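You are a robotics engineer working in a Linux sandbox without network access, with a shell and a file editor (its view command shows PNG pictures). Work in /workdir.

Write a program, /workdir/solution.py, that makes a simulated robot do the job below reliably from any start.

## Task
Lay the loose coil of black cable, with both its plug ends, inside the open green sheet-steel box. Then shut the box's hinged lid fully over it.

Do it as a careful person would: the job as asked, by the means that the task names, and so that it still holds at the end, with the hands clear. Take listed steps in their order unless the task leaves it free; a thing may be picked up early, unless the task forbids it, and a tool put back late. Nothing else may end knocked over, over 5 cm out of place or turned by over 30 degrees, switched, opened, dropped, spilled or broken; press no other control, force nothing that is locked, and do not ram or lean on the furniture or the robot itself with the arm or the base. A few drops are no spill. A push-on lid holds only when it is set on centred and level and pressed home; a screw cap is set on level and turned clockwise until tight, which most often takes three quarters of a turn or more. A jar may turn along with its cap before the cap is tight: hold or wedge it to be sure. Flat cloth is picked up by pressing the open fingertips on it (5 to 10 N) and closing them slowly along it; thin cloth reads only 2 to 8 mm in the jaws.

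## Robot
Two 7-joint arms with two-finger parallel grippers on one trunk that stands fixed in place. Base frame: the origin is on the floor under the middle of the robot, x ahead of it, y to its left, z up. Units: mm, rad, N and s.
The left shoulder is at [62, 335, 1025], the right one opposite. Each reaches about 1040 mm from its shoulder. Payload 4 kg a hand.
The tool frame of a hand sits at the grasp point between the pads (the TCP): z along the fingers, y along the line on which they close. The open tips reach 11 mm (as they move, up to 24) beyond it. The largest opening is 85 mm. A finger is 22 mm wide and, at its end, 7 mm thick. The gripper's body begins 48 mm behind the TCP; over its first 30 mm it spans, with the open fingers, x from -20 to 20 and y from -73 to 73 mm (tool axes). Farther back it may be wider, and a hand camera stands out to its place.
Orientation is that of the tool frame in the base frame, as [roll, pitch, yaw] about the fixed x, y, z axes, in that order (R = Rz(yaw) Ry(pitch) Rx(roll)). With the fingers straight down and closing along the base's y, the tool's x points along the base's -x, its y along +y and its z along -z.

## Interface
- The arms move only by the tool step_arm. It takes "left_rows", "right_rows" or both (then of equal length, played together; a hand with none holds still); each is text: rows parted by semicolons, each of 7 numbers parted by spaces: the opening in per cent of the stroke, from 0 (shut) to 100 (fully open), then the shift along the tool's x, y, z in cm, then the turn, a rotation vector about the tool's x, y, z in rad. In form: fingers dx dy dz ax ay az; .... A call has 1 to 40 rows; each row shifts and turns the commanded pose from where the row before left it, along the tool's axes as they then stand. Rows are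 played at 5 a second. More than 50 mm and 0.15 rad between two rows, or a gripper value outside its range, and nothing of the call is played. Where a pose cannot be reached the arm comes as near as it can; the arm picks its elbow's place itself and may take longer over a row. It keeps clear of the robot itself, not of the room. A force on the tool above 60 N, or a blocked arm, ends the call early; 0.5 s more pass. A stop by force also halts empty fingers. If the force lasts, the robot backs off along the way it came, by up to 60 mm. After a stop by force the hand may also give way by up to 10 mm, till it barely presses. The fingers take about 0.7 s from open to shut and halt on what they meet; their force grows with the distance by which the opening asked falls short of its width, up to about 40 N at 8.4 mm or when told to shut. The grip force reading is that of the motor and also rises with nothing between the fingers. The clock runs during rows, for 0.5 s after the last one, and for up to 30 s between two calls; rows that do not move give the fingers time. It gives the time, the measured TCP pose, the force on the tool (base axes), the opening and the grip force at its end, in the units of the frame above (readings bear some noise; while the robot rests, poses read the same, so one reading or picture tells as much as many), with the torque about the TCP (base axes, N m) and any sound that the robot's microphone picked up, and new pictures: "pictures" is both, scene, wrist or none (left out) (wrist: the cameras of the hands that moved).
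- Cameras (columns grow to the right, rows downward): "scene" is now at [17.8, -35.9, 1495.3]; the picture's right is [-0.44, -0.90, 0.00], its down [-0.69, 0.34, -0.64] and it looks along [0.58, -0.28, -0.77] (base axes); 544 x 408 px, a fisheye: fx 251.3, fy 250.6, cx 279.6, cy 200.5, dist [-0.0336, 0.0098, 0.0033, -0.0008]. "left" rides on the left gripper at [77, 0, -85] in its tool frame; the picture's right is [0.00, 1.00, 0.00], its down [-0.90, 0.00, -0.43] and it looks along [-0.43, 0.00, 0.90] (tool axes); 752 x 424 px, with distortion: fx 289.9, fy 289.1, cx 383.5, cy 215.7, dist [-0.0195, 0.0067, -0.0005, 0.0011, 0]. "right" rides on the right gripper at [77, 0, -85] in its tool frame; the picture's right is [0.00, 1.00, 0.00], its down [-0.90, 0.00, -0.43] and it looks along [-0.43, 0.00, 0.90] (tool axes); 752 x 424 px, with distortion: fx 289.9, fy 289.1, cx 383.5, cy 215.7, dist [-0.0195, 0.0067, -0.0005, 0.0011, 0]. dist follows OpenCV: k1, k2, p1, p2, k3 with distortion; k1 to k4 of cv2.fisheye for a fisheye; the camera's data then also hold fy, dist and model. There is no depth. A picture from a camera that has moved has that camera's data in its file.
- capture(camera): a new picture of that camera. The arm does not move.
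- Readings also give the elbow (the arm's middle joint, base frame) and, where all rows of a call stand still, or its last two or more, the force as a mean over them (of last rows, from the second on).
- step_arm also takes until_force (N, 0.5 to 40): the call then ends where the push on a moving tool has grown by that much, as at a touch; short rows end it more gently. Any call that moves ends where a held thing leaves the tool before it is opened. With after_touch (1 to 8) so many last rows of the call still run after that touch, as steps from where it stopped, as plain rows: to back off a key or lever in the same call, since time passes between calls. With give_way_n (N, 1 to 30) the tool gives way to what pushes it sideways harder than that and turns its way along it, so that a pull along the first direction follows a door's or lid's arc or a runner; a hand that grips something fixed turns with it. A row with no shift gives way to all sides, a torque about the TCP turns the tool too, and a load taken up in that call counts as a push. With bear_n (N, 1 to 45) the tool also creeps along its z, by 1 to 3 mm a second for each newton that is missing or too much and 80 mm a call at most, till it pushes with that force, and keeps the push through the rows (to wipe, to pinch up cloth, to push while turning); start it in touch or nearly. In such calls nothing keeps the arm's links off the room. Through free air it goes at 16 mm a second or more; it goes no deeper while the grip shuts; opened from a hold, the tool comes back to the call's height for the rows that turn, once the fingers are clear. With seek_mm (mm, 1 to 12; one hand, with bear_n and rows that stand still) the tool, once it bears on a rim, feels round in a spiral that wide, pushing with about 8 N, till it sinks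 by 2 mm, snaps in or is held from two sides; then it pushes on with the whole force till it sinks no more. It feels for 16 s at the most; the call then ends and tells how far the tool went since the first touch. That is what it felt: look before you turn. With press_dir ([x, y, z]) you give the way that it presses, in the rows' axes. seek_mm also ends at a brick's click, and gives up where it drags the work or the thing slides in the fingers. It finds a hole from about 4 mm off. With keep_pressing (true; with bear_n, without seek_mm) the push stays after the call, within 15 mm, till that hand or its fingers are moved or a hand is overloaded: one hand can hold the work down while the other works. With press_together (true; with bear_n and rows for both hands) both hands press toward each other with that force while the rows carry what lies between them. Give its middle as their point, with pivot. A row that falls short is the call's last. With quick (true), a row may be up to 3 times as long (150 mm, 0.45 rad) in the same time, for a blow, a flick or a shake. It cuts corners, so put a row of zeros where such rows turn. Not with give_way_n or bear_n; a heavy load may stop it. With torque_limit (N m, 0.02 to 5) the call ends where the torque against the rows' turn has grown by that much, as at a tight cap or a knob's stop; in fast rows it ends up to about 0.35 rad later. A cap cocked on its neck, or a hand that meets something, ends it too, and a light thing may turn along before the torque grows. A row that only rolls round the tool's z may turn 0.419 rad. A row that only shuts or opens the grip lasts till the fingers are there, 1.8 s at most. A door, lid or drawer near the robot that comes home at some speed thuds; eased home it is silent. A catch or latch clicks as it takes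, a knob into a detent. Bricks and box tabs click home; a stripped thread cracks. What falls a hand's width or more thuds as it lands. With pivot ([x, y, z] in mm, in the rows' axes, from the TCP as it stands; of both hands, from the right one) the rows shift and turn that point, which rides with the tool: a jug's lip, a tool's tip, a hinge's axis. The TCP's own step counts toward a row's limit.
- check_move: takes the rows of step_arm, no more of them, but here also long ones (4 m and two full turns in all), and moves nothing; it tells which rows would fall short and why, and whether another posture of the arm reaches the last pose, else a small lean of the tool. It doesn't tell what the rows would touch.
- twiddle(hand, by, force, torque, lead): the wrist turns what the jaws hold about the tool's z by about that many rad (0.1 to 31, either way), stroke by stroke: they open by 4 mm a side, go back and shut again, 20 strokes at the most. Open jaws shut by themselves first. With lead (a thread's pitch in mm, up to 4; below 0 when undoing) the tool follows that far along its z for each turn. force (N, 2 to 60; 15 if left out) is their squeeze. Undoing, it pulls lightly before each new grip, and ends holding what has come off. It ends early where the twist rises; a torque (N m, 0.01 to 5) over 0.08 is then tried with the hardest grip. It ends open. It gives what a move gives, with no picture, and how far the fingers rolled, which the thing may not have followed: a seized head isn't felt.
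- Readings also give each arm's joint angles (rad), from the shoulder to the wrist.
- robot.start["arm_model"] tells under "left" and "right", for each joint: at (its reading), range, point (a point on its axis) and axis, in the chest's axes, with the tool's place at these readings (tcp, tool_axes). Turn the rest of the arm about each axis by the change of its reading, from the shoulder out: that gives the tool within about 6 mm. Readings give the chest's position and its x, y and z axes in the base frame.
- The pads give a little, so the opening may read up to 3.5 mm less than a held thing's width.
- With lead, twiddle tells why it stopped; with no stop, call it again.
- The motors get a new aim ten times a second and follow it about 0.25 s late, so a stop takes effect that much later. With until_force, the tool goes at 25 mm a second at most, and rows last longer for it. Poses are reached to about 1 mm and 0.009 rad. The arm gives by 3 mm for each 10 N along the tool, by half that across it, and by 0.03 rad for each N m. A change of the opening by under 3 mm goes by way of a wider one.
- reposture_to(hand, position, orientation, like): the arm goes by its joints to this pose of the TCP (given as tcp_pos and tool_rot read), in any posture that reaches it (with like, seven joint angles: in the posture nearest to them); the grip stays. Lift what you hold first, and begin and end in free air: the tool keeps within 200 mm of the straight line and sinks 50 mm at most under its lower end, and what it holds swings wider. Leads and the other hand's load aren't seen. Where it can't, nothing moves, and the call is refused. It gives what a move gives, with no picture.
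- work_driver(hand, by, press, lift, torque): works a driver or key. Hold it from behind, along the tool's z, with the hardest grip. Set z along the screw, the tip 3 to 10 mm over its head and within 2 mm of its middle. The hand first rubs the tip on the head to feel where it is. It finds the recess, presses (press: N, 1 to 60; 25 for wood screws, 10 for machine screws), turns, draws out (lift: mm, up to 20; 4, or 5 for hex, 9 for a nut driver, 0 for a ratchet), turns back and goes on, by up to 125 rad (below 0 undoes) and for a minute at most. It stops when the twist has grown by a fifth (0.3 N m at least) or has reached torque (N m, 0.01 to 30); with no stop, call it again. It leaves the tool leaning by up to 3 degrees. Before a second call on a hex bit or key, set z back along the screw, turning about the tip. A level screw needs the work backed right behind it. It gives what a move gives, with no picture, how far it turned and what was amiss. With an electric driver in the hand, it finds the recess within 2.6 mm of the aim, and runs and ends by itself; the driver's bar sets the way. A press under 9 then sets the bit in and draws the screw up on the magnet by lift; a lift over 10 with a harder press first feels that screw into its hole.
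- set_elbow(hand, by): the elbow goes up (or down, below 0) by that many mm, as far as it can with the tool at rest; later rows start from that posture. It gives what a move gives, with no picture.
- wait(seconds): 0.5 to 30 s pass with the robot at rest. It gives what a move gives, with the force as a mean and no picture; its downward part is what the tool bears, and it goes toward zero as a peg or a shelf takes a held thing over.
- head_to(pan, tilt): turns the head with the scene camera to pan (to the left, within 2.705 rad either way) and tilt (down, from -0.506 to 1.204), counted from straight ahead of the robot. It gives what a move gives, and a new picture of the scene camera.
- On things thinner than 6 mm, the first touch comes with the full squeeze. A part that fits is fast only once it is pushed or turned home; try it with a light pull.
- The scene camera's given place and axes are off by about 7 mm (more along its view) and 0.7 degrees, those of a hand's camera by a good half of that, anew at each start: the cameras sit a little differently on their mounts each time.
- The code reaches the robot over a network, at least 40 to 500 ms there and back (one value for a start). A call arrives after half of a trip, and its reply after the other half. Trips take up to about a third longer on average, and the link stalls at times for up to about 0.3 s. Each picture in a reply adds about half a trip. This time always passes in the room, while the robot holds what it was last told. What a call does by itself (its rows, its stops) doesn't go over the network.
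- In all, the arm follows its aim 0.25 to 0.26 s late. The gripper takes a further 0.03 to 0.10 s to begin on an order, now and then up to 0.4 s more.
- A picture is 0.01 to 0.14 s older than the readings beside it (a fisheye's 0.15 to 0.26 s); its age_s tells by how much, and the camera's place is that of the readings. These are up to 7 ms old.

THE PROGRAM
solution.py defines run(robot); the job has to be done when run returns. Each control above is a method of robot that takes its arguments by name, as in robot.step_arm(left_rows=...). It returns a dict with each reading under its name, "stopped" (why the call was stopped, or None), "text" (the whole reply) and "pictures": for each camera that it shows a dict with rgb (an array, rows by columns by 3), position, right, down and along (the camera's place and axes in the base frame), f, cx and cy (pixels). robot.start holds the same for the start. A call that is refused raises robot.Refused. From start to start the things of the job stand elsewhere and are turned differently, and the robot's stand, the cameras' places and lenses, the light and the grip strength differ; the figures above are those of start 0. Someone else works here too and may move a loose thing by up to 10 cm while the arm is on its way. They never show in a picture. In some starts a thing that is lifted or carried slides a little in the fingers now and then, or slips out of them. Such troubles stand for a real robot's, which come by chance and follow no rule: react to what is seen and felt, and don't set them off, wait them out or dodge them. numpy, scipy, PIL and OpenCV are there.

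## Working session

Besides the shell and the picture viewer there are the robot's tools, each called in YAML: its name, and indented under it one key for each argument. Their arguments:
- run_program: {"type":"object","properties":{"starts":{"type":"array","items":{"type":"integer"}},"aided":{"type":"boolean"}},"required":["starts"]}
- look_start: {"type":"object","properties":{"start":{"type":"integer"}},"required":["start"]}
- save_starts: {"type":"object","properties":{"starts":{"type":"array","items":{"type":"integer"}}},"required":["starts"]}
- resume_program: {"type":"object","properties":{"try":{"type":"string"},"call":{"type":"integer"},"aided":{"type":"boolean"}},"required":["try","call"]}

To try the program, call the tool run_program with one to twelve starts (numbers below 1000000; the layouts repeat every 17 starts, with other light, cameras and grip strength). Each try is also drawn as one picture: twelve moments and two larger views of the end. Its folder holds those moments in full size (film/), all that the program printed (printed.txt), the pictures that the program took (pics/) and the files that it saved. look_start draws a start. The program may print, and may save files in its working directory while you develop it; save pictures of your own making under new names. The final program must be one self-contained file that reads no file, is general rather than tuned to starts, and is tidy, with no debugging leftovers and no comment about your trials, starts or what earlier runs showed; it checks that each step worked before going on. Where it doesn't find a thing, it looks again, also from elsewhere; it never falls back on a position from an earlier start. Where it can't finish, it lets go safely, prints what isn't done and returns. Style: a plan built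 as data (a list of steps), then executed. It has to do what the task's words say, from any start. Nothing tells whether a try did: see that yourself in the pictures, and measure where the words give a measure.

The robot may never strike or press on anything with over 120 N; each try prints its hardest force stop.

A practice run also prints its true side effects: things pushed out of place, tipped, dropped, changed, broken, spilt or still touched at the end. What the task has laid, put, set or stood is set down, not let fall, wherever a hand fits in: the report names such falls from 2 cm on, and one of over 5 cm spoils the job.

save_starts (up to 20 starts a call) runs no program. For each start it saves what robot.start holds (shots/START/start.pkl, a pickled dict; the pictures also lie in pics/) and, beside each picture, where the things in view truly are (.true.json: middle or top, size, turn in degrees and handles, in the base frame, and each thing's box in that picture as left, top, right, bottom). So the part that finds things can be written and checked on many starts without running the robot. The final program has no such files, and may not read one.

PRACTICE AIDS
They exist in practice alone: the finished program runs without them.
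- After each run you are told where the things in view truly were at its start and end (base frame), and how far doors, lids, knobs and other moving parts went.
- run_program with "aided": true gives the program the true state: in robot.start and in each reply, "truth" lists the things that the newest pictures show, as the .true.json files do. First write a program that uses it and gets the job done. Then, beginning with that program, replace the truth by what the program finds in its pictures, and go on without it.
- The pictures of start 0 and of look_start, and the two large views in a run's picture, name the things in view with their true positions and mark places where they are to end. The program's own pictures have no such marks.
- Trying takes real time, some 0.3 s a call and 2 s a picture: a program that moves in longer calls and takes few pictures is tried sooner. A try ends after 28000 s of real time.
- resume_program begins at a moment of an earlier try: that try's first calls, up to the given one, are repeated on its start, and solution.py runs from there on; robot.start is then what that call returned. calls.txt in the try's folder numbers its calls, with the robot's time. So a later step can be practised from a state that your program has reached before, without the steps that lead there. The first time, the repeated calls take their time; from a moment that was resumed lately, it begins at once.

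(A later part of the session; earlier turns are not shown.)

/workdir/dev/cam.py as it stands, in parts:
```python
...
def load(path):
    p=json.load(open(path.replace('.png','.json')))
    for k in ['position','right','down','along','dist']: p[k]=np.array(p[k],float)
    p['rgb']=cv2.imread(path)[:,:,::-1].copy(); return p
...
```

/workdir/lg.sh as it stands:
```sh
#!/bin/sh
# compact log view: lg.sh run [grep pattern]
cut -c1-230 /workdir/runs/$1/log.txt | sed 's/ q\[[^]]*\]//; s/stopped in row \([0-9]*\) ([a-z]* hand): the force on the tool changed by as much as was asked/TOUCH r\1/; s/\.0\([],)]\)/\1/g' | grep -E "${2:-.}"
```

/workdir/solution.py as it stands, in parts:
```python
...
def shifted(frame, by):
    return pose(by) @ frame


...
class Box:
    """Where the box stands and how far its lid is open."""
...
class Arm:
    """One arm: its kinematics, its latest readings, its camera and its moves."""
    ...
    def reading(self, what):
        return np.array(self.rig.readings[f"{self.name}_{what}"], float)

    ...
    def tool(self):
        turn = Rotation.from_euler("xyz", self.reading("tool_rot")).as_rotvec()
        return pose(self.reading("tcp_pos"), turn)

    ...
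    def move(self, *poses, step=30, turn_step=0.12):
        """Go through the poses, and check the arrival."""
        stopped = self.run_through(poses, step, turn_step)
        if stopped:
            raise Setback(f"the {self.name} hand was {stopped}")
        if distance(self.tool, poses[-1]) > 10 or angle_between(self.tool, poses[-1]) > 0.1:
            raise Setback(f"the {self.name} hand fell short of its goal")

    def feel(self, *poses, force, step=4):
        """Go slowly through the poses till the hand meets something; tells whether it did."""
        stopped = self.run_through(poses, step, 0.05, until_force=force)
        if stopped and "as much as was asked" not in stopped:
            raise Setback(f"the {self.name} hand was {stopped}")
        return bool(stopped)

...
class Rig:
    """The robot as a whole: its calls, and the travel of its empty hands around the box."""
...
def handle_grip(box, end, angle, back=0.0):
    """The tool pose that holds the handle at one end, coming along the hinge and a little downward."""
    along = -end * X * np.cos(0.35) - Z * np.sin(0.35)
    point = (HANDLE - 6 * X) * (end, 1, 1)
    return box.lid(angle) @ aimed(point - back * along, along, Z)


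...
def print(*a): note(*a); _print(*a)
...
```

```bash
cd /workdir; cp solution.py /tmp/solution_013.py; for s in 12 18 19; do ./lg.sh 013_start$s 'grip_handle|fit_box' | tail -n 3; done; sed -n 33,36p runs/013_start12/calls.txt | cut -c1-150
cat > dev/lidexp.py <<'E'
np.set_printoptions(precision=1,suppress=True,linewidth=200)
import pickle
def run(robot):
    st=robot.start
    key=np.array(st['left_tcp_pos'])
    B=min(BOXES,key=lambda b:np.linalg.norm(handle_grip(Box(*b),-1,b[4])[:3,3]-key)); box=Box(*B)
    class R: pass
    rig=Rig.__new__(Rig); rig.robot=robot; rig.readings=dict(st)
    arm=Arm.__new__(Arm); arm.rig=rig; arm.name='left'; arm.opening=0
    c=rig.call
    def call(control,**kw):
        r=c(control,**kw); print('  ',arm.tool[:3,3],arm.reading('wrist_force'),arm.reading('moment')*100,round(arm.width,1),(r['stopped'] or '')[:18],[l for l in r['text'].split('\n') if l.startswith('heard')]); return r
    rig.call=call
    H=lambda a,dz=0: shifted(handle_grip(box,-1,a),Z*dz)
    arm.move(*[H(a) for a in np.linspace(box.angle,0.14,35)])
    for name,dz,n,opening in (('as is',0,40,0),('slow',0,120,0),('low',-2.5,40,0),('soft',0,40,5.5),('as is',0,40,0)):
        print(name); arm.opening=opening
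        arm.move(H(0.14,dz))
        arm.feel(*[H(a,dz) for a in np.linspace(0.14,-0.05,n)],force=6)
        arm.move(H(0.14,dz))
E
python - <<'E'
import re,pickle
B=[]
for s in (12,18,19):
    S=pickle.load(open(f'/workdir/runs/013_start{s}/shots.pkl','rb')); B.append(S[-1]['box'].tolist())
open('/tmp/boxes.py','w').write('BOXES=%r\n'%B)
E
cat src/[1-4]*.py /tmp/boxes.py dev/lidexp.py > solution.py
```

```text
      > fit_box score 0.52 [694.  -85.  782.3] yaw -45.2 lid 106.1 ERR [ 1.  -0.   2.3] 1.2s
 33  113.0 grip_handle l [765.6, 32.7, 962.1] w50.6 F[0.9, -0.4, 0.9]  
 34  115.7 grip_handle l [765.6, 32.7, 962] w7.7 F[0.4, -0.7, 0]  
      > fit_box score 0.55 [ 656.2 -120.2  781.5] yaw 314.8 lid 105.8 ERR [-1.8 -0.2  1.5] 1.0s
 44  154.5 grip_handle l [725.4, -3.3, 962.7] w50.3 F[-0.5, -0.2, 0.5]  
 45  157.1 grip_handle l [725.7, -3.3, 962.2] w8.0 F[0.2, -1.3, -0.5]  
      > fit_box score 0.54 [ 657.6 -122.   781.9] yaw 314.6 lid 105.0 ERR [-0.4 -2.   1.9] 1.4s
 41  128.3 grip_handle l [728.7, -7.1, 963.8] w50.5 F[-0.2, 0.4, -0.4]  
 42  131.0 grip_handle l [728.3, -6, 963.8] w8.0 F[-1.1, -0.9, -0.6]  
33 113.0 s step_arm
34 115.7 s step_arm
35 123.3 s step_arm
36 130.4 s step_arm
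```

resume_program:
  try: "runs/013_start12"
  call: 34

```text
start 12: the program ran to its end; ended at 175 s after 17 calls; force stops 0; side effects: tin lid is still touched; picture: runs/014_start12/film.png
truly, at the start (base frame, mm): coiled cable middle [580.0, 90.0, 787.0], turned 16.0 degrees; steel battery box top [693.0, -85.0, 783.0], turned -45.0 degrees; battery box lid middle [759.0, -19.0, 927.0], turned to 105.0 degrees (shut 0.0, open 105.0)
truly, at the end (base frame, mm): coiled cable middle [704.0, -100.0, 791.0], turned -7.0 degrees; steel battery box top [693.0, -83.0, 783.0], turned -45.0 degrees; battery box lid middle [692.0, -84.0, 868.0], turned to 7.0 degrees (shut 0.0, open 105.0); steel battery box middle [693.0, -83.0, 817.0], turned -45.0 degrees; orange left-turning propeller middle [796.0, 89.0, 783.0], turned -126.0 degrees; orange right-turning propeller middle [886.0, -22.0, 783.0], turned -89.0 degrees; green left-turning propeller middle [924.0, 87.0, 783.0], turned -163.0 degrees; purple battery plug middle [1018.0, -44.0, 784.0], turned 141.0 degrees; purple standoff middle [1032.0, -35.0, 783.0], turned 135.0 degrees; white parts tray middle [815.0, 283.0, 797.0], turned 137.0 degrees; transmitter model wheel middle [954.0, 216.0, 847.0], turned to -0.0 degrees (shut 0.0, open 360.0)
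truly, parts that move: battery box lid turns from 0 (shut) to 105 (open) degrees: 105 at the start, 0 to 105 on the way, 7 at the end; transmitter model wheel turns from 0 (shut) to 360 (open) degrees: -0 at the start, -0 to -0 on the way, -0 at the end; pitch stick turns from 0 (shut) to 24 (open) degrees: -0.1 at the start, -0.1 to -0.1 on the way, -0.1 at the end; roll stick turns from 0 (shut) to 22 (open) degrees: -0 at the start, -0 to -0 on the way, -0 at the end; throttle stick turns from -24 (shut) to 24 (open) degrees: -24 at the start, -24 to -24 on the way, -24 at the end; yaw stick turns from 0 (shut) to 22 (open) degrees: -0 at the start, -0 to -0 on the way, -0 at the end
   [639.8 -87.9 906.8] [-0.6 -2.7  1. ] [  1. -13.  -3.] 7.9  []
as is
   [642.2 -88.5 902.1] [-1.7  0.  -0.5] [19. 19.  9.] 7.9  []
   [639.2 -92.5 889.5] [ 0.4 -0.7 -0.6] [-11. -14.  12.] 7.9 stopped in row 33  []
   [641.4 -89.4 903.2] [ 1.   0.4 -1.8] [11. 17. -3.] 7.9  []
slow
   [641.8 -89.1 904. ] [ 0.2  0.4 -1.1] [11. -2.  9.] 7.9  []
   [642.  -89.5 895. ] [-3.  -0.6 -1. ] [-6. -4. -3.] 7.9  []
   [642.1 -90.4 889.4] [-0.7 -0.8 -1.9] [-10.  -3.   4.] 7.9 stopped in row 38  []
   [642.7 -88.9 903.6] [ 1.1  0.6 -2.5] [11. 21.  0.] 7.9  []
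low
   [642.  -89.4 903.1] [ 0.8  1.6 -0.5] [  9. -15.   8.] 7.9  []
   [638.8 -90.7 889.7] [ 0.1  1.2 -1. ] [-12.  -7.  20.] 7.9 stopped in row 26  ['heard: thud']
   [641.3 -88.2 901. ] [ 1.3  0.6 -1.8] [ 4. 10.  0.] 7.9  []
soft
   [641.8 -89.2 903.5] [ 0.8  1.7 -2.7] [ 3.  4. 11.] 7.9  []
   [640.  -91.7 889.8] [ 0.3  0.3 -0.2] [2. 1. 1.] 7.9 stopped in row 32  ['heard: thud']
   [642.8 -88.8 904.3] [-0.4  1.7 -1.8] [4. 4. 5.] 7.9  []
as is
   [641.2 -89.9 904. ] [ 1.8  0.1 -0.2] [ -1. -18.   4.] 7.9  []
   [638.5 -91.7 889.9] [-0.9  0.  -0.8] [-10. -12.  -6.] 7.9 stopped in row 32  []
   [642.3 -88.8 903.8] [ 0.  -0.8 -0.2] [12. 14.  7.] 7.9  []
```

```bash
cd /workdir && ls && cat mk.sh && wc -l src/* && ./mk.sh && wc -l solution.py
```

```text
dev
lg.sh
mk.sh
pics
runs
shots
solution.py
src
start0
truth.py
#!/bin/sh
cd /workdir; cat src/*.py "$@" > solution.py; python -m pyflakes solution.py 2>/dev/null; python -c "import ast;ast.parse(open('solution.py').read())"; wc -l solution.py
  225 src/10_head.py
  169 src/20_see.py
   83 src/21_box.py
   90 src/22_cable.py
  242 src/30_arm.py
  183 src/40_plan.py
  278 src/50_job.py
 1270 total
1270 solution.py
1270 solution.py
```

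```bash
cd /workdir && cat src/00* src/1* src/2*
```

```text
"""Lay the coiled cable in the green steel box, then shut the box's lid.

Units are mm, rad and N. A pose is a 4 x 4 matrix in the base frame.
Box frame: origin under its middle, x along it, y toward the hinge, z up.
Lid frame: origin on the hinge, the box's axes when shut.
Cable frame: origin in the middle of the coil, x toward the plugs, z across the coil.
"""
from collections import Counter, namedtuple
from itertools import compress, islice, product

import cv2
import numpy as np
from scipy.ndimage import maximum_filter
from scipy.spatial.transform import Rotation

X, Y, Z = np.eye(3)

# The box and its lid.
HALF_LENGTH, HALF_WIDTH, HEIGHT, WALL = 105.0, 70.0, 75.0, 3.0
HINGE = np.array([0.0, 72.0, 76.0])
LID_OPEN = np.radians(105)
LID_DEPTH = 140.0
HANDLE = np.array([40.0, -117.0, 29.0])  # an end of the handle's bar, in the lid frame

# The cable.
COIL_RADIUS, BUNDLE_RADIUS, PLUG_END = 29.5, 7.0, 87.0

# The hands.
STROKE = 85.0
PINCH_OPENING = 36.0
RELEASE_OPENING = 32.0
HANDLE_OPENING = 50.0
CAMERA_PLACE = np.array([77.0, 0.0, -85.0])
CAMERA_VIEW = np.array([-0.43, 0.0, 0.90])


class Setback(Exception):
    """A step did not work."""


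# ---------------------------------------------------------------- geometry

def unit(v):
    return v / (np.linalg.norm(v, axis=-1, keepdims=True) + 1e-9)


def toward(bearing):
    return np.cos(bearing) * X + np.sin(bearing) * Y


def pose(position=(0, 0, 0), turn=(0, 0, 0)):
    """The pose with this position and rotation vector."""
    result = np.eye(4)
    result[:3, :3] = cv2.Rodrigues(np.asarray(turn, float))[0]
    result[:3, 3] = position
    return result


def aimed(position, z, x_near):
    """The pose with this z axis whose x axis is nearest to x_near."""
    z = unit(np.asarray(z, float))
    x = unit(x_near - z * (x_near @ z))
    result = pose(position)
    result[:3, :3] = np.column_stack([x, np.cross(z, x), z])
    return result


def inverse(frame):
    return np.linalg.inv(frame)


def apply(frame, points):
    return np.asarray(points, float) @ frame[:3, :3].T + frame[:3, 3]


def shifted(frame, by):
    return pose(by) @ frame


def turned(frame, turn, about):
    """The frame, turned by a rotation vector of the base frame about a point."""
    return pose(about, turn) @ shifted(frame, -about)


def turn_between(a, b):
    """The rotation vector from a to b, in a's axes."""
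    return Rotation.from_matrix(a[:3, :3].T @ b[:3, :3]).as_rotvec()


def distance(a, b):
    return np.linalg.norm(a[:3, 3] - b[:3, 3])


def angle_between(a, b):
    return np.linalg.norm(turn_between(a, b))


def heading(frame):
    return np.arctan2(frame[1, 0], frame[0, 0])


def tilt(frame):
    return np.arccos(min(1.0, abs(frame[2, 2])))


def lies_flat(cable):
    return tilt(cable) < 0.01


def wrapped(angle):
    return (angle + np.pi) % (2 * np.pi) - np.pi


def track(poses, step, turn_step):
    """Closely spaced poses on the straight lines through the given ones, less the first."""
    result = []
    for a, b in zip(poses, poses[1:]):
        turn = turn_between(a, b)
        count = int(np.ceil(max(distance(a, b) / step, np.linalg.norm(turn) / turn_step, 1)))
        for share in np.arange(1, count + 1) / count:
            result.append(shifted(a @ pose(turn=turn * share), (b[:3, 3] - a[:3, 3]) * share))
    return result


def line(a, b, step):
    a, b = np.asarray(a, float), np.asarray(b, float)
    return np.linspace(a, b, int(np.linalg.norm(b - a) / step) + 2)


def sheet(half_x, half_y, step):
    return (line(-half_x * X, half_x * X, step)[:, None] + line(-half_y * Y, half_y * Y, step)).reshape(-1, 3)


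def gap_to_blocks(points, blocks):
    """The least distance from the points to blocks given as (low corner, high corner)."""
    outside = np.maximum(blocks[:, None, 0] - points, points - blocks[:, None, 1])
    return np.sqrt((np.maximum(outside, 0) ** 2).sum(-1).min())


# ---------------------------------------------------------------- the shapes of things

def tip_reach(opening):
    """How far the fingertips reach beyond the TCP; they swing forward as they shut."""
    return 24.5 - (opening - 10) ** 2 / 417


def finger_blocks(opening):
    """Blocks in the tool frame that hold the two fingers with their links."""
    half, tip = opening / 2, tip_reach(opening)
    spans = [(11, half, half + 7, tip - 38, tip), (10, half, half + 13, tip - 38, tip - 7),
             (19, half, half + 16, tip - 58, tip - 38), (14, half, half + 32, tip - 58, tip - 44),
             (20, half / 2, half + 16, -60, tip - 58), (14, half, 50 + 0.55 * half, -52, tip - 58),
             (20, 0, 63 + half / 4, -78, -52)]
    return np.sort([[(-x, side * inner, back), (x, side * outer, front)]
                    for x, inner, outer, back, front in spans for side in (-1, 1)], axis=1)


def hand_blocks(opening):
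    """The fingers' blocks, and those of the gripper's body, the wrist and the camera."""
    return np.vstack([finger_blocks(opening), [[(-42, -70, -115), (42, 70, -78)],
                                               [(-48, -48, -350), (48, 48, -115)],
                                               [(40, -60, -125), (98, 60, -74)]]])


def lowest(frame, blocks):
    """The height of the lowest corner of blocks that ride with the frame."""
    return frame[2, 3] + (blocks * frame[2, :3]).min(1).sum(1).min()


CABLE_BLOCKS = np.array([[(-37, -19, -7), (PLUG_END, 19, 7)],
                         [(-19, -37, -7), (19, 37, 7)],
                         [(-30, -30, -7), (30, 30, 7)]], float)
CABLE_CORE = np.vstack([[COIL_RADIUS * toward(angle) for angle in np.radians(np.arange(0, 360, 12))],
                        *(line((36, y, 0), (PLUG_END - BUNDLE_RADIUS, y, 0), 6) for y in (-12, 12))])


class Box:
    """Where the box stands and how far its lid is open."""

    def __init__(self, x, y, z, yaw, angle=LID_OPEN):
        self.values = np.array([x, y, z, yaw, angle], float)
        self.frame = pose((x, y, z), Z * yaw)
        self.bench, self.angle = z, angle
        a, b, c = HALF_LENGTH - WALL / 2, HALF_WIDTH - WALL / 2, HEIGHT / 2
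        self.panels = [(self.frame @ aimed(side * b * Y + c * Z, Y, X), (a, c)) for side in (-1, 1)]
        self.panels += [(self.frame @ aimed(side * a * X + c * Z, X, Y), (b, c)) for side in (-1, 1)]
        self.panels += [(self.lid() @ pose(-LID_DEPTH / 2 * Y), (HALF_LENGTH, LID_DEPTH / 2))]
        self.surface = np.vstack([apply(frame, sheet(*halves, 9)) for frame, halves in self.panels]
                                 + [apply(self.lid(), line(HANDLE * (-1, 1, 1), HANDLE, 9))])

    def at(self, x, y, z):
        return apply(self.frame, (x, y, z))

    def floor(self, points):
        """The height of what lies under each point: the box's floor or the bench."""
        inside = np.abs(apply(inverse(self.frame), points)[..., :2]) < (HALF_LENGTH, HALF_WIDTH)
        return self.bench + WALL * inside.all(-1)

    def lid(self, angle=None):
        return self.frame @ pose(HINGE, -X * (self.angle if angle is None else angle))

    def screens(self, eye, points):
        """For each point: whether a wall or the lid stands between it and the eye."""
        hidden = False
        for frame, halves in self.panels:
            near, far = apply(inverse(frame), eye), apply(inverse(frame), points)
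            share = near[2] / (near[2] - far[..., 2:] + 1e-9)
            hit = near[:2] + share * (far[..., :2] - near[:2])
            hidden = hidden | ((np.abs(share - 0.5) < 0.5) & (np.abs(hit) < halves)).all(-1)
        return hidden

    def gap(self, poses, blocks):
        """How near blocks that ride with these poses come to the box."""
        return min(gap_to_blocks(apply(inverse(p), self.surface), blocks) for p in poses)

    def room(self, cable):
        """How far the whole cable is inside the walls; below 0 where part of it is outside."""
        core = apply(inverse(self.frame) @ cable, CABLE_CORE)
        return np.min((HALF_LENGTH, HALF_WIDTH) - np.abs(core[:, :2])) - WALL - BUNDLE_RADIUS

    def holds(self, cable):
        """Whether the cable lies flat on the box's floor, and so with its plugs inside the walls."""
        return lies_flat(cable) and self.floor(cable[:3, 3]) > self.bench


# ---------------------------------------------------------------- seeing
# A wire is the model of a thing's edges: an array of points along them, paired with
# points 1 mm farther along. A pose is found by making its wire lie on a picture's edges.

def wire(segments, step):
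    parts = [(line(a, b, step), unit(np.subtract(b, a, dtype=float))) for a, b in segments]
    return np.concatenate([(points, points + along) for points, along in parts], axis=1)


def hoop(radius, height, count):
    angles = np.linspace(0, 2 * np.pi, count, endpoint=False) + np.array([[0], [1 / radius]])
    return np.stack([radius * np.cos(angles), radius * np.sin(angles), height + 0 * angles], -1)


def loop(corners):
    return list(zip(corners, np.roll(corners, 1, axis=0)))


def rectangle(x, y, z):
    return np.array([(-x, -y, z), (x, -y, z), (x, y, z), (-x, y, z)], float)


def pad_wire(opening):
    half, tip = opening / 2, tip_reach(opening)
    edges = np.array([[(-11, half, tip), (11, half, tip)],
                      [(11, half, tip), (11, half + 7, tip)],
                      [(11, half + 1, tip - 37), (11, half + 7, tip - 37)],
                      [(-11, half, tip), (-11, half, tip - 37)],
                      [(11, half + 1, tip), (11, half + 1, tip - 37)],
                      [(11, half + 7, tip), (11, half + 7, tip - 37)]])
    across = np.vstack([edges[:3], edges[:3] * (1, -1, 1)])
    along = np.vstack([edges[3:], edges[3:] * (1, -1, 1)])
    return np.hstack([wire(across, 1), wire(along, 3)])


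def many_poses(positions, turns):
    result = np.tile(np.eye(4), (len(positions), 1, 1))
    result[:, :3, :3] = Rotation.from_rotvec(turns).as_matrix()
    result[:, :3, 3] = positions
    return result


def placed(frames, model):
    """The model's points in each of the frames."""
    points = model.reshape(-1, 3) @ frames[:, :3, :3].swapaxes(1, 2) + frames[:, None, :3, 3]
    return points.reshape(len(frames), *model.shape)


def best_fit(score, start, spread, rounds=12, count=160):
    """The values near start that score best, and their score: sample, and narrow in on the best."""
    random = np.random.default_rng(0)
    middle, scatter = np.array(start, float), np.diag(spread)
    for _ in range(rounds):
        samples = middle + random.normal(size=(count, len(scatter))) @ scatter
        best = samples[np.argsort(score(samples))[-count // 8:]]
        middle, scatter = best.mean(0), (best - middle) / np.sqrt(len(best))
    return middle, score(middle[None])[0]


def blurred(image, sigma):
    return cv2.GaussianBlur(image, (0, 0), sigma)


def edge_tensor(layer):
    """Each pixel's edge direction, its angle doubled so that the sign drops out, and its energy."""
    gx, gy = cv2.Scharr(layer, cv2.CV_32F, 1, 0), cv2.Scharr(layer, cv2.CV_32F, 0, 1)
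    return np.dstack([gy ** 2 - gx ** 2, -2 * gx * gy, gx ** 2 + gy ** 2 + 1e-7])


class View:
    """A picture with its camera's data, its green parts and its edges."""

    def __init__(self, picture):
        self.lens = picture
        self.place = np.array(picture["position"], float)
        self.axes = np.array([picture[key] for key in ("right", "down", "along")], float)
        rgb = picture["rgb"].astype(np.float32)
        lit = rgb.sum(2) > 30
        self.unhidden = np.ones(lit.shape, np.float32)

        red, green, blue = cv2.split(np.log(blurred(rgb, 1.0) + 8))
        tints = [tint - np.median(tint[lit]) for tint in (green - 0.8 * red - 0.2 * blue, green - blue)]
        self.greenness = np.clip((np.minimum(tints[0], tints[1] + 0.08) - 0.05) / 0.03, -1, 1)

        # Colour is grainy, so only its strong edges count. Each edge is then measured
        # against those around it, which brings out the faint ones in the shade.
        colour = edge_tensor(tints[0])
        colour *= (colour[..., 2:] / (colour[..., 2:] + 20 * np.median(colour[lit, 2]))) ** 2
        tensor = blurred(colour + edge_tensor(np.log(blurred(cv2.cvtColor(rgb, cv2.COLOR_RGB2GRAY), 0.7) + 10)), 1.0)
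        energy = tensor[..., 2]
        faint = np.minimum(0.5 * np.exp(blurred(np.log(energy), 6)), 4 * np.median(energy[lit]))
        self.edges = tensor[..., :2] / (energy + faint)[..., None]
        self.soft_edges = blurred(self.edges, 2.2)

    def project(self, points):
        """The pixel (column, row) of each point."""
        local = (np.asarray(points) - self.place).astype(np.float32) @ self.axes.T.astype(np.float32)
        x, y, z = np.moveaxis(local, -1, 0)
        k = [float(value) for value in self.lens["dist"]]
        if self.lens["model"] == "fisheye":
            off_axis = np.hypot(x, y) + 1e-6
            angle = np.arctan2(off_axis, z)
            scale = angle * np.polyval(k[3::-1] + [1], angle ** 2) / off_axis
            a, b = x * scale, y * scale
        else:
            depth = np.maximum(z, 0.4 * np.hypot(x, y) + 1)
            x, y = x / depth, y / depth
            r2 = x * x + y * y
            scale = 1 + r2 * (k[0] + r2 * (k[1] + r2 * k[4])) + 2 * (k[2] * y + k[3] * x)
            a, b = x * scale + k[3] * r2, y * scale + k[2] * r2
        return np.stack([self.lens["cx"] + self.lens["f"] * a,
                         self.lens["cy"] + self.lens["fy"] * b], -1).astype(np.float32)

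    @staticmethod
    def sample(image, pixels):
        """The image's values at a table of pixels; 0 outside it."""
        return np.concatenate([cv2.remap(image, pixels[first:first + 30000], None, cv2.INTER_LINEAR)
                               for first in range(0, len(pixels), 30000)])

    def hide(self, frame, blocks):
        """Leave out of account what these blocks hide."""
        for block in blocks:
            corners = apply(frame, list(product(*block.T)))
            cv2.fillConvexPoly(self.unhidden, cv2.convexHull(self.project(corners).astype(np.int32)), 0)
        self.unhidden = cv2.erode(self.unhidden, np.ones((5, 5)))
        self.greenness *= self.unhidden


def support(views, wires, soft=False, curved=False, box=None):
    """For each wire, up to 1: how well the views' edges run along it where nothing hides it.

    For a curved wire, what a straight edge would give as well is not counted.
    """
    agreement, weight = 0, 1
    for view in views:
        pixels = view.project(wires)
        across, down = np.moveaxis(unit(pixels[:, 1] - pixels[:, 0]), -1, 0)
        wanted = np.stack([across ** 2 - down ** 2, 2 * across * down], -1)
        in_sight = view.sample(view.unhidden, pixels[:, 0])[..., None]
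        if box:
            in_sight[box.screens(view.place, wires[:, 0])] = 0
        if curved:
            wanted -= (wanted * in_sight).sum(1, keepdims=True) / (in_sight.sum(1, keepdims=True) + 1e-3)
        wanted *= in_sight
        agreement += (wanted * view.sample(view.soft_edges if soft else view.edges, pixels[:, 0])).sum((1, 2))
        weight += (wanted ** 2).sum((1, 2))
    return agreement / np.sqrt(weight * wires.shape[2] * len(views))


class HandCamera:
    """Finds how far a hand's camera sits off its given place, from where it sees the finger pads."""

    SHIFTS = np.array([a * X + b * Y + c * CAMERA_VIEW
                       for a, b, c in product(range(-13, 14), range(-12, 13), range(-16, 17, 2))])

    def __init__(self):
        self.votes = np.zeros(len(self.SHIFTS))
        self.shift = np.zeros(3)

    def view(self, picture, tool, opening):
        view = View(picture)
        if opening > 25:
            wires = apply(tool, pad_wire(opening) - self.SHIFTS[:, None, None])
            self.votes += support([view], wires)
            weights = np.exp(100 * (self.votes - self.votes.max()) / max(1, 2 * self.votes.max()))
            self.shift = weights @ self.SHIFTS / weights.sum()
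        view.place += tool[:3, :3] @ self.shift
        view.hide(tool, finger_blocks(opening))
        return view


# ---------------------------------------------------------------- finding the box

BODY_CORNERS = np.vstack([rectangle(HALF_LENGTH, HALF_WIDTH, z) for z in (0, HEIGHT)])
LID_CORNERS = rectangle(HALF_LENGTH, LID_DEPTH / 2, 2) - LID_DEPTH / 2 * Y
RIM, FOOT = (rectangle(HALF_LENGTH - WALL / 2, HALF_WIDTH - WALL / 2, z) for z in (HEIGHT - 2, WALL))
BODY_WIRE = wire(loop(RIM) + loop(FOOT) + list(zip(FOOT, RIM)), 8)
LID_WIRE = np.hstack([wire(loop(LID_CORNERS)[:3], 8),
                      wire([(HANDLE * (-0.8, 1, 1) + side * Y, HANDLE * (0.8, 1, 1) + side * Y)
                            for side in (-3.5, 3.5)], 3)])


def box_frames(values):
    """The frames of body and lid for rows of x, y, z, yaw and the lid's angle."""
    body = many_poses(values[:, :3], values[:, 3:4] * Z)
    return body, body @ many_poses(np.tile(HINGE, (len(values), 1)), -values[:, 4:5] * X)


def outline_sums(view, values, image):
    """For each row of box values, the sum of the image within the box's outline."""
    image = cv2.resize(image, None, fx=0.5, fy=0.5, interpolation=cv2.INTER_AREA)
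    body, lid = box_frames(values)
    sums = []
    for shapes in zip(view.project(placed(body, BODY_CORNERS)), view.project(placed(lid, LID_CORNERS))):
        inside = np.zeros_like(image)
        for corners in shapes:
            cv2.fillConvexPoly(inside, cv2.convexHull((corners * 4).astype(np.int32)), 1, shift=3)
        sums.append(np.vdot(inside, image))
    return np.array(sums)


def fit_outline(views, start, spread):
    """The box values whose outline takes in the most green and the least of anything else."""
    weights = [(np.linalg.norm(view.place - start[:3]) / view.lens["f"]) ** 2 for view in views]
    return best_fit(lambda values: sum(weight * outline_sums(view, values, view.greenness)
                                       for weight, view in zip(weights, views)), start, spread, count=96)


def green_share(view, box):
    """The share of the box's outline that is green, or 0 if too little of it is in the picture."""
    green, seen = (outline_sums(view, box.values[None], image)[0] for image in (view.greenness, view.unhidden))
    return (1 + green / seen) / 2 if seen > 150 else 0.0


def locate_box(views):
    """The open box, roughly, wherever it stands within reach; None if it isn't seen."""
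    spots = np.array(list(product(range(200, 1101, 20), range(-800, 801, 20), range(600, 1001, 40))), float)
    green = 0
    for view in views:
        sigma = 50 * view.lens["f"] / np.linalg.norm(view.place - spots.mean(0))
        green = green + view.sample(blurred(np.maximum(view.greenness, 0), sigma), view.project(spots[:, None] + HEIGHT * Z))[:, 0]
    fits = [fit_outline(views, np.r_[spots[np.argmax(green)], yaw, LID_OPEN], (40, 40, 40, 0.4, 0))
            for yaw in np.arange(6) * np.pi / 3]
    box = Box(*max(fits, key=lambda fit: fit[1])[0])
    return box if max(green_share(view, box) for view in views) > 0.6 else None


def fit_box(box, views, shift=0, rise=0, swing=0):
    """The box as close views show it, and its score. It may have moved and swung by about so much."""
    def score(values):
        body, lid = box_frames(values)
        return support(views, np.concatenate([placed(body, BODY_WIRE), placed(lid, LID_WIRE)], 2), soft)

    spread = np.array([shift, shift, rise, shift / 200, swing])
    fine = np.minimum(spread, (4, 4, 4, 0.03, 0.05))
    fits = []
    for values in (box.values, fit_outline(views, box.values, spread)[0]):
        for soft, share in ((True, 1), (False, 0.4)):
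            values, fit = best_fit(score, values, fine * share, rounds=8)
        fits.append((Box(*values), fit))
    return max(fits, key=lambda entry: entry[1])


def fit_lid(box, view):
    """The box with its lid as far open as the view shows it, or None.

    A bare rim looks much like a shut lid, so of the angles that fit, the widest counts.
    """
    boxes = [fit_box(Box(*box.values[:4], angle), [view], shift=5, swing=0.1)[0]
             for angle in np.linspace(0, LID_OPEN, 8)]
    scores = support([view], placed(np.array([each.lid() for each in boxes]), LID_WIRE))
    return max(compress(boxes, scores > 0.55), key=lambda each: each.angle, default=None)
# ---------------------------------------------------------------- finding the cable

COIL_WIRE = np.hstack([hoop(COIL_RADIUS + out, up, 32) for out, up in ((-4, 0), (4, 0), (0, -3), (0, 3))])
ROUGH_COIL_WIRE = np.hstack([hoop(COIL_RADIUS + out, 0, 24) for out in (-3, 3)])
PLUG_WIRE = wire([((38, y, -5), (51, y, -5)) for y in (-12, 12)]
                 + [((53, y, -4), (86, y, -4)) for y in (-16, -8, 6, 18)]
                 + [((x, y1, -2), (x, y2, -2)) for x in (53, 74, 86) for y1, y2 in ((-14, -10), (8, 16))], 3)
SPINS = np.array([pose(turn=Z * spin) for spin in np.radians(np.arange(0, 360, 4))])
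FLAT = [np.zeros(3)]
ASLANT = [lean * toward(bearing) for lean, count in ((0.45, 7), (0.75, 12), (1.05, 18), (1.3, 20), (1.55, 20))
          for bearing in np.linspace(0, 2 * np.pi, count, endpoint=False)]
SIGHT_RANGE = 500.0  # farther off, a coil is too small in the picture to tell it from other things

Sighting = namedtuple("Sighting", "score coil plugs cable")


def cable_support(views, box, frames, soft=False):
    """For each of these poses of the cable: its score, and how well its coil and its plugs show."""
    coil = support(views, placed(frames, COIL_WIRE), soft, True, box)
    plugs = np.maximum(*(support(views, placed(frames, PLUG_WIRE * (1, way_up, way_up)), soft, False, box)
                         for way_up in (1, -1)))
    return coil * (1 + np.minimum(plugs, 0.6)), coil, plugs


def fit_cable(views, box, start, spread, pivot):
    """The best sighting near start; spread tells how far it may shift, and turn about the pivot."""
    def frames(steps):
        values = steps * spread
        return many_poses(values[:, :3] + pivot, values[:, 3:]) @ shifted(start, -pivot)

    def score(steps):
        return cable_support(views, box, frames(steps), soft)[0] - 0.004 * (steps ** 2).sum(1)

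    best = np.zeros(6)
    for soft, share in ((True, 1), (False, 0.4)):
        best, _ = best_fit(score, best, np.full(6, share), rounds=7, count=120)
    return Sighting(*np.ravel(cable_support(views, box, frames(best[None]))), frames(best[None])[0])


def follow_cable(views, box, cable):
    """A sighting of the resting cable near where it was thought to be."""
    free = 0 if lies_flat(cable) else 1
    return fit_cable(views, box, cable, (5, 5, 5 * free, 0.15 * free, 0.15 * free, 0.16), cable[:3, 3])


def likely_coils(view, box, middle, reach, leans):
    """The poses of a resting coil, within reach of middle, that the view supports best."""
    steps = np.arange(-reach, reach, 4.5)
    spots = middle + steps[:, None, None] * X + steps[:, None] * Y
    found = []
    for lean in leans:
        spots[..., 2] = box.floor(spots) + BUNDLE_RADIUS + COIL_RADIUS * np.sin(np.linalg.norm(lean))
        seen = ((view.sample(view.unhidden, view.project(spots)) > 0) & ~box.screens(view.place, spots)
                & (np.linalg.norm(spots - view.place, axis=-1) < SIGHT_RANGE))
        scores, coil = np.zeros(seen.shape), apply(pose(turn=lean), ROUGH_COIL_WIRE)
        if seen.any():
            scores[seen] = np.concatenate([support([view], part[:, None, None] + coil, curved=True)
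                                           for part in np.array_split(spots[seen], 1 + seen.sum() // 3000)])
        peaks = (scores == maximum_filter(scores, 7)) & (scores > 0.1)
        found += [(score, pose(spot, lean)) for score, spot in zip(scores[peaks], spots[peaks])]
    return [coil for _, coil in sorted(found, key=lambda entry: -entry[0])[:20 + 2 * len(leans)]]


def locate_cable(views, box, middle, reach, leans):
    """The best sighting within reach of middle, of a cable that rests with one of these leans."""
    coils = [pose(middle, leans[0])]
    for view in views:
        for coil in likely_coils(view, box, middle, reach, leans):
            ray = view.place - coil[:3, 3]
            coils += [shifted(coil, ray * rise / ray[2]) for rise in ([0] if leans is FLAT else range(0, 61, 8))]
    coils = np.array(coils)
    coils = coils[np.argsort(-support(views, placed(coils, COIL_WIRE), curved=True, box=box))[:8 + len(leans) // 4]]
    cables = np.array([spun[cable_support(views, box, spun)[0].argmax()] for spun in coils[:, None] @ SPINS])
    best = cables[np.argsort(-cable_support(views, box, cables)[0])[:2 + len(leans) // 20]]
    return max((follow_cable(views, box, cable) for cable in best), key=lambda sighting: sighting.score)


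def plain_cable(view, box):
    """The cable, if this view alone shows it lying flat with its plugs; else None."""
    sighting = locate_cable([view], box, np.r_[view.place[:2], box.bench], SIGHT_RANGE, FLAT)
    return sighting.cable if sighting.coil > 0.44 and sighting.plugs > 0.35 else None


def awkward_cable(views, box, spot):
    """The cable near the spot, be it part hidden or propped up, if the views agree on it; else None."""
    flat, aslant = locate_cable(views, box, spot, 250, FLAT), locate_cable(views, box, spot, 120, ASLANT)
    sighting = flat if 1.15 * flat.score > aslant.score else aslant
    return sighting.cable if sighting.score > 0.45 else None

cat: 'src/00*': No such file or directory
```

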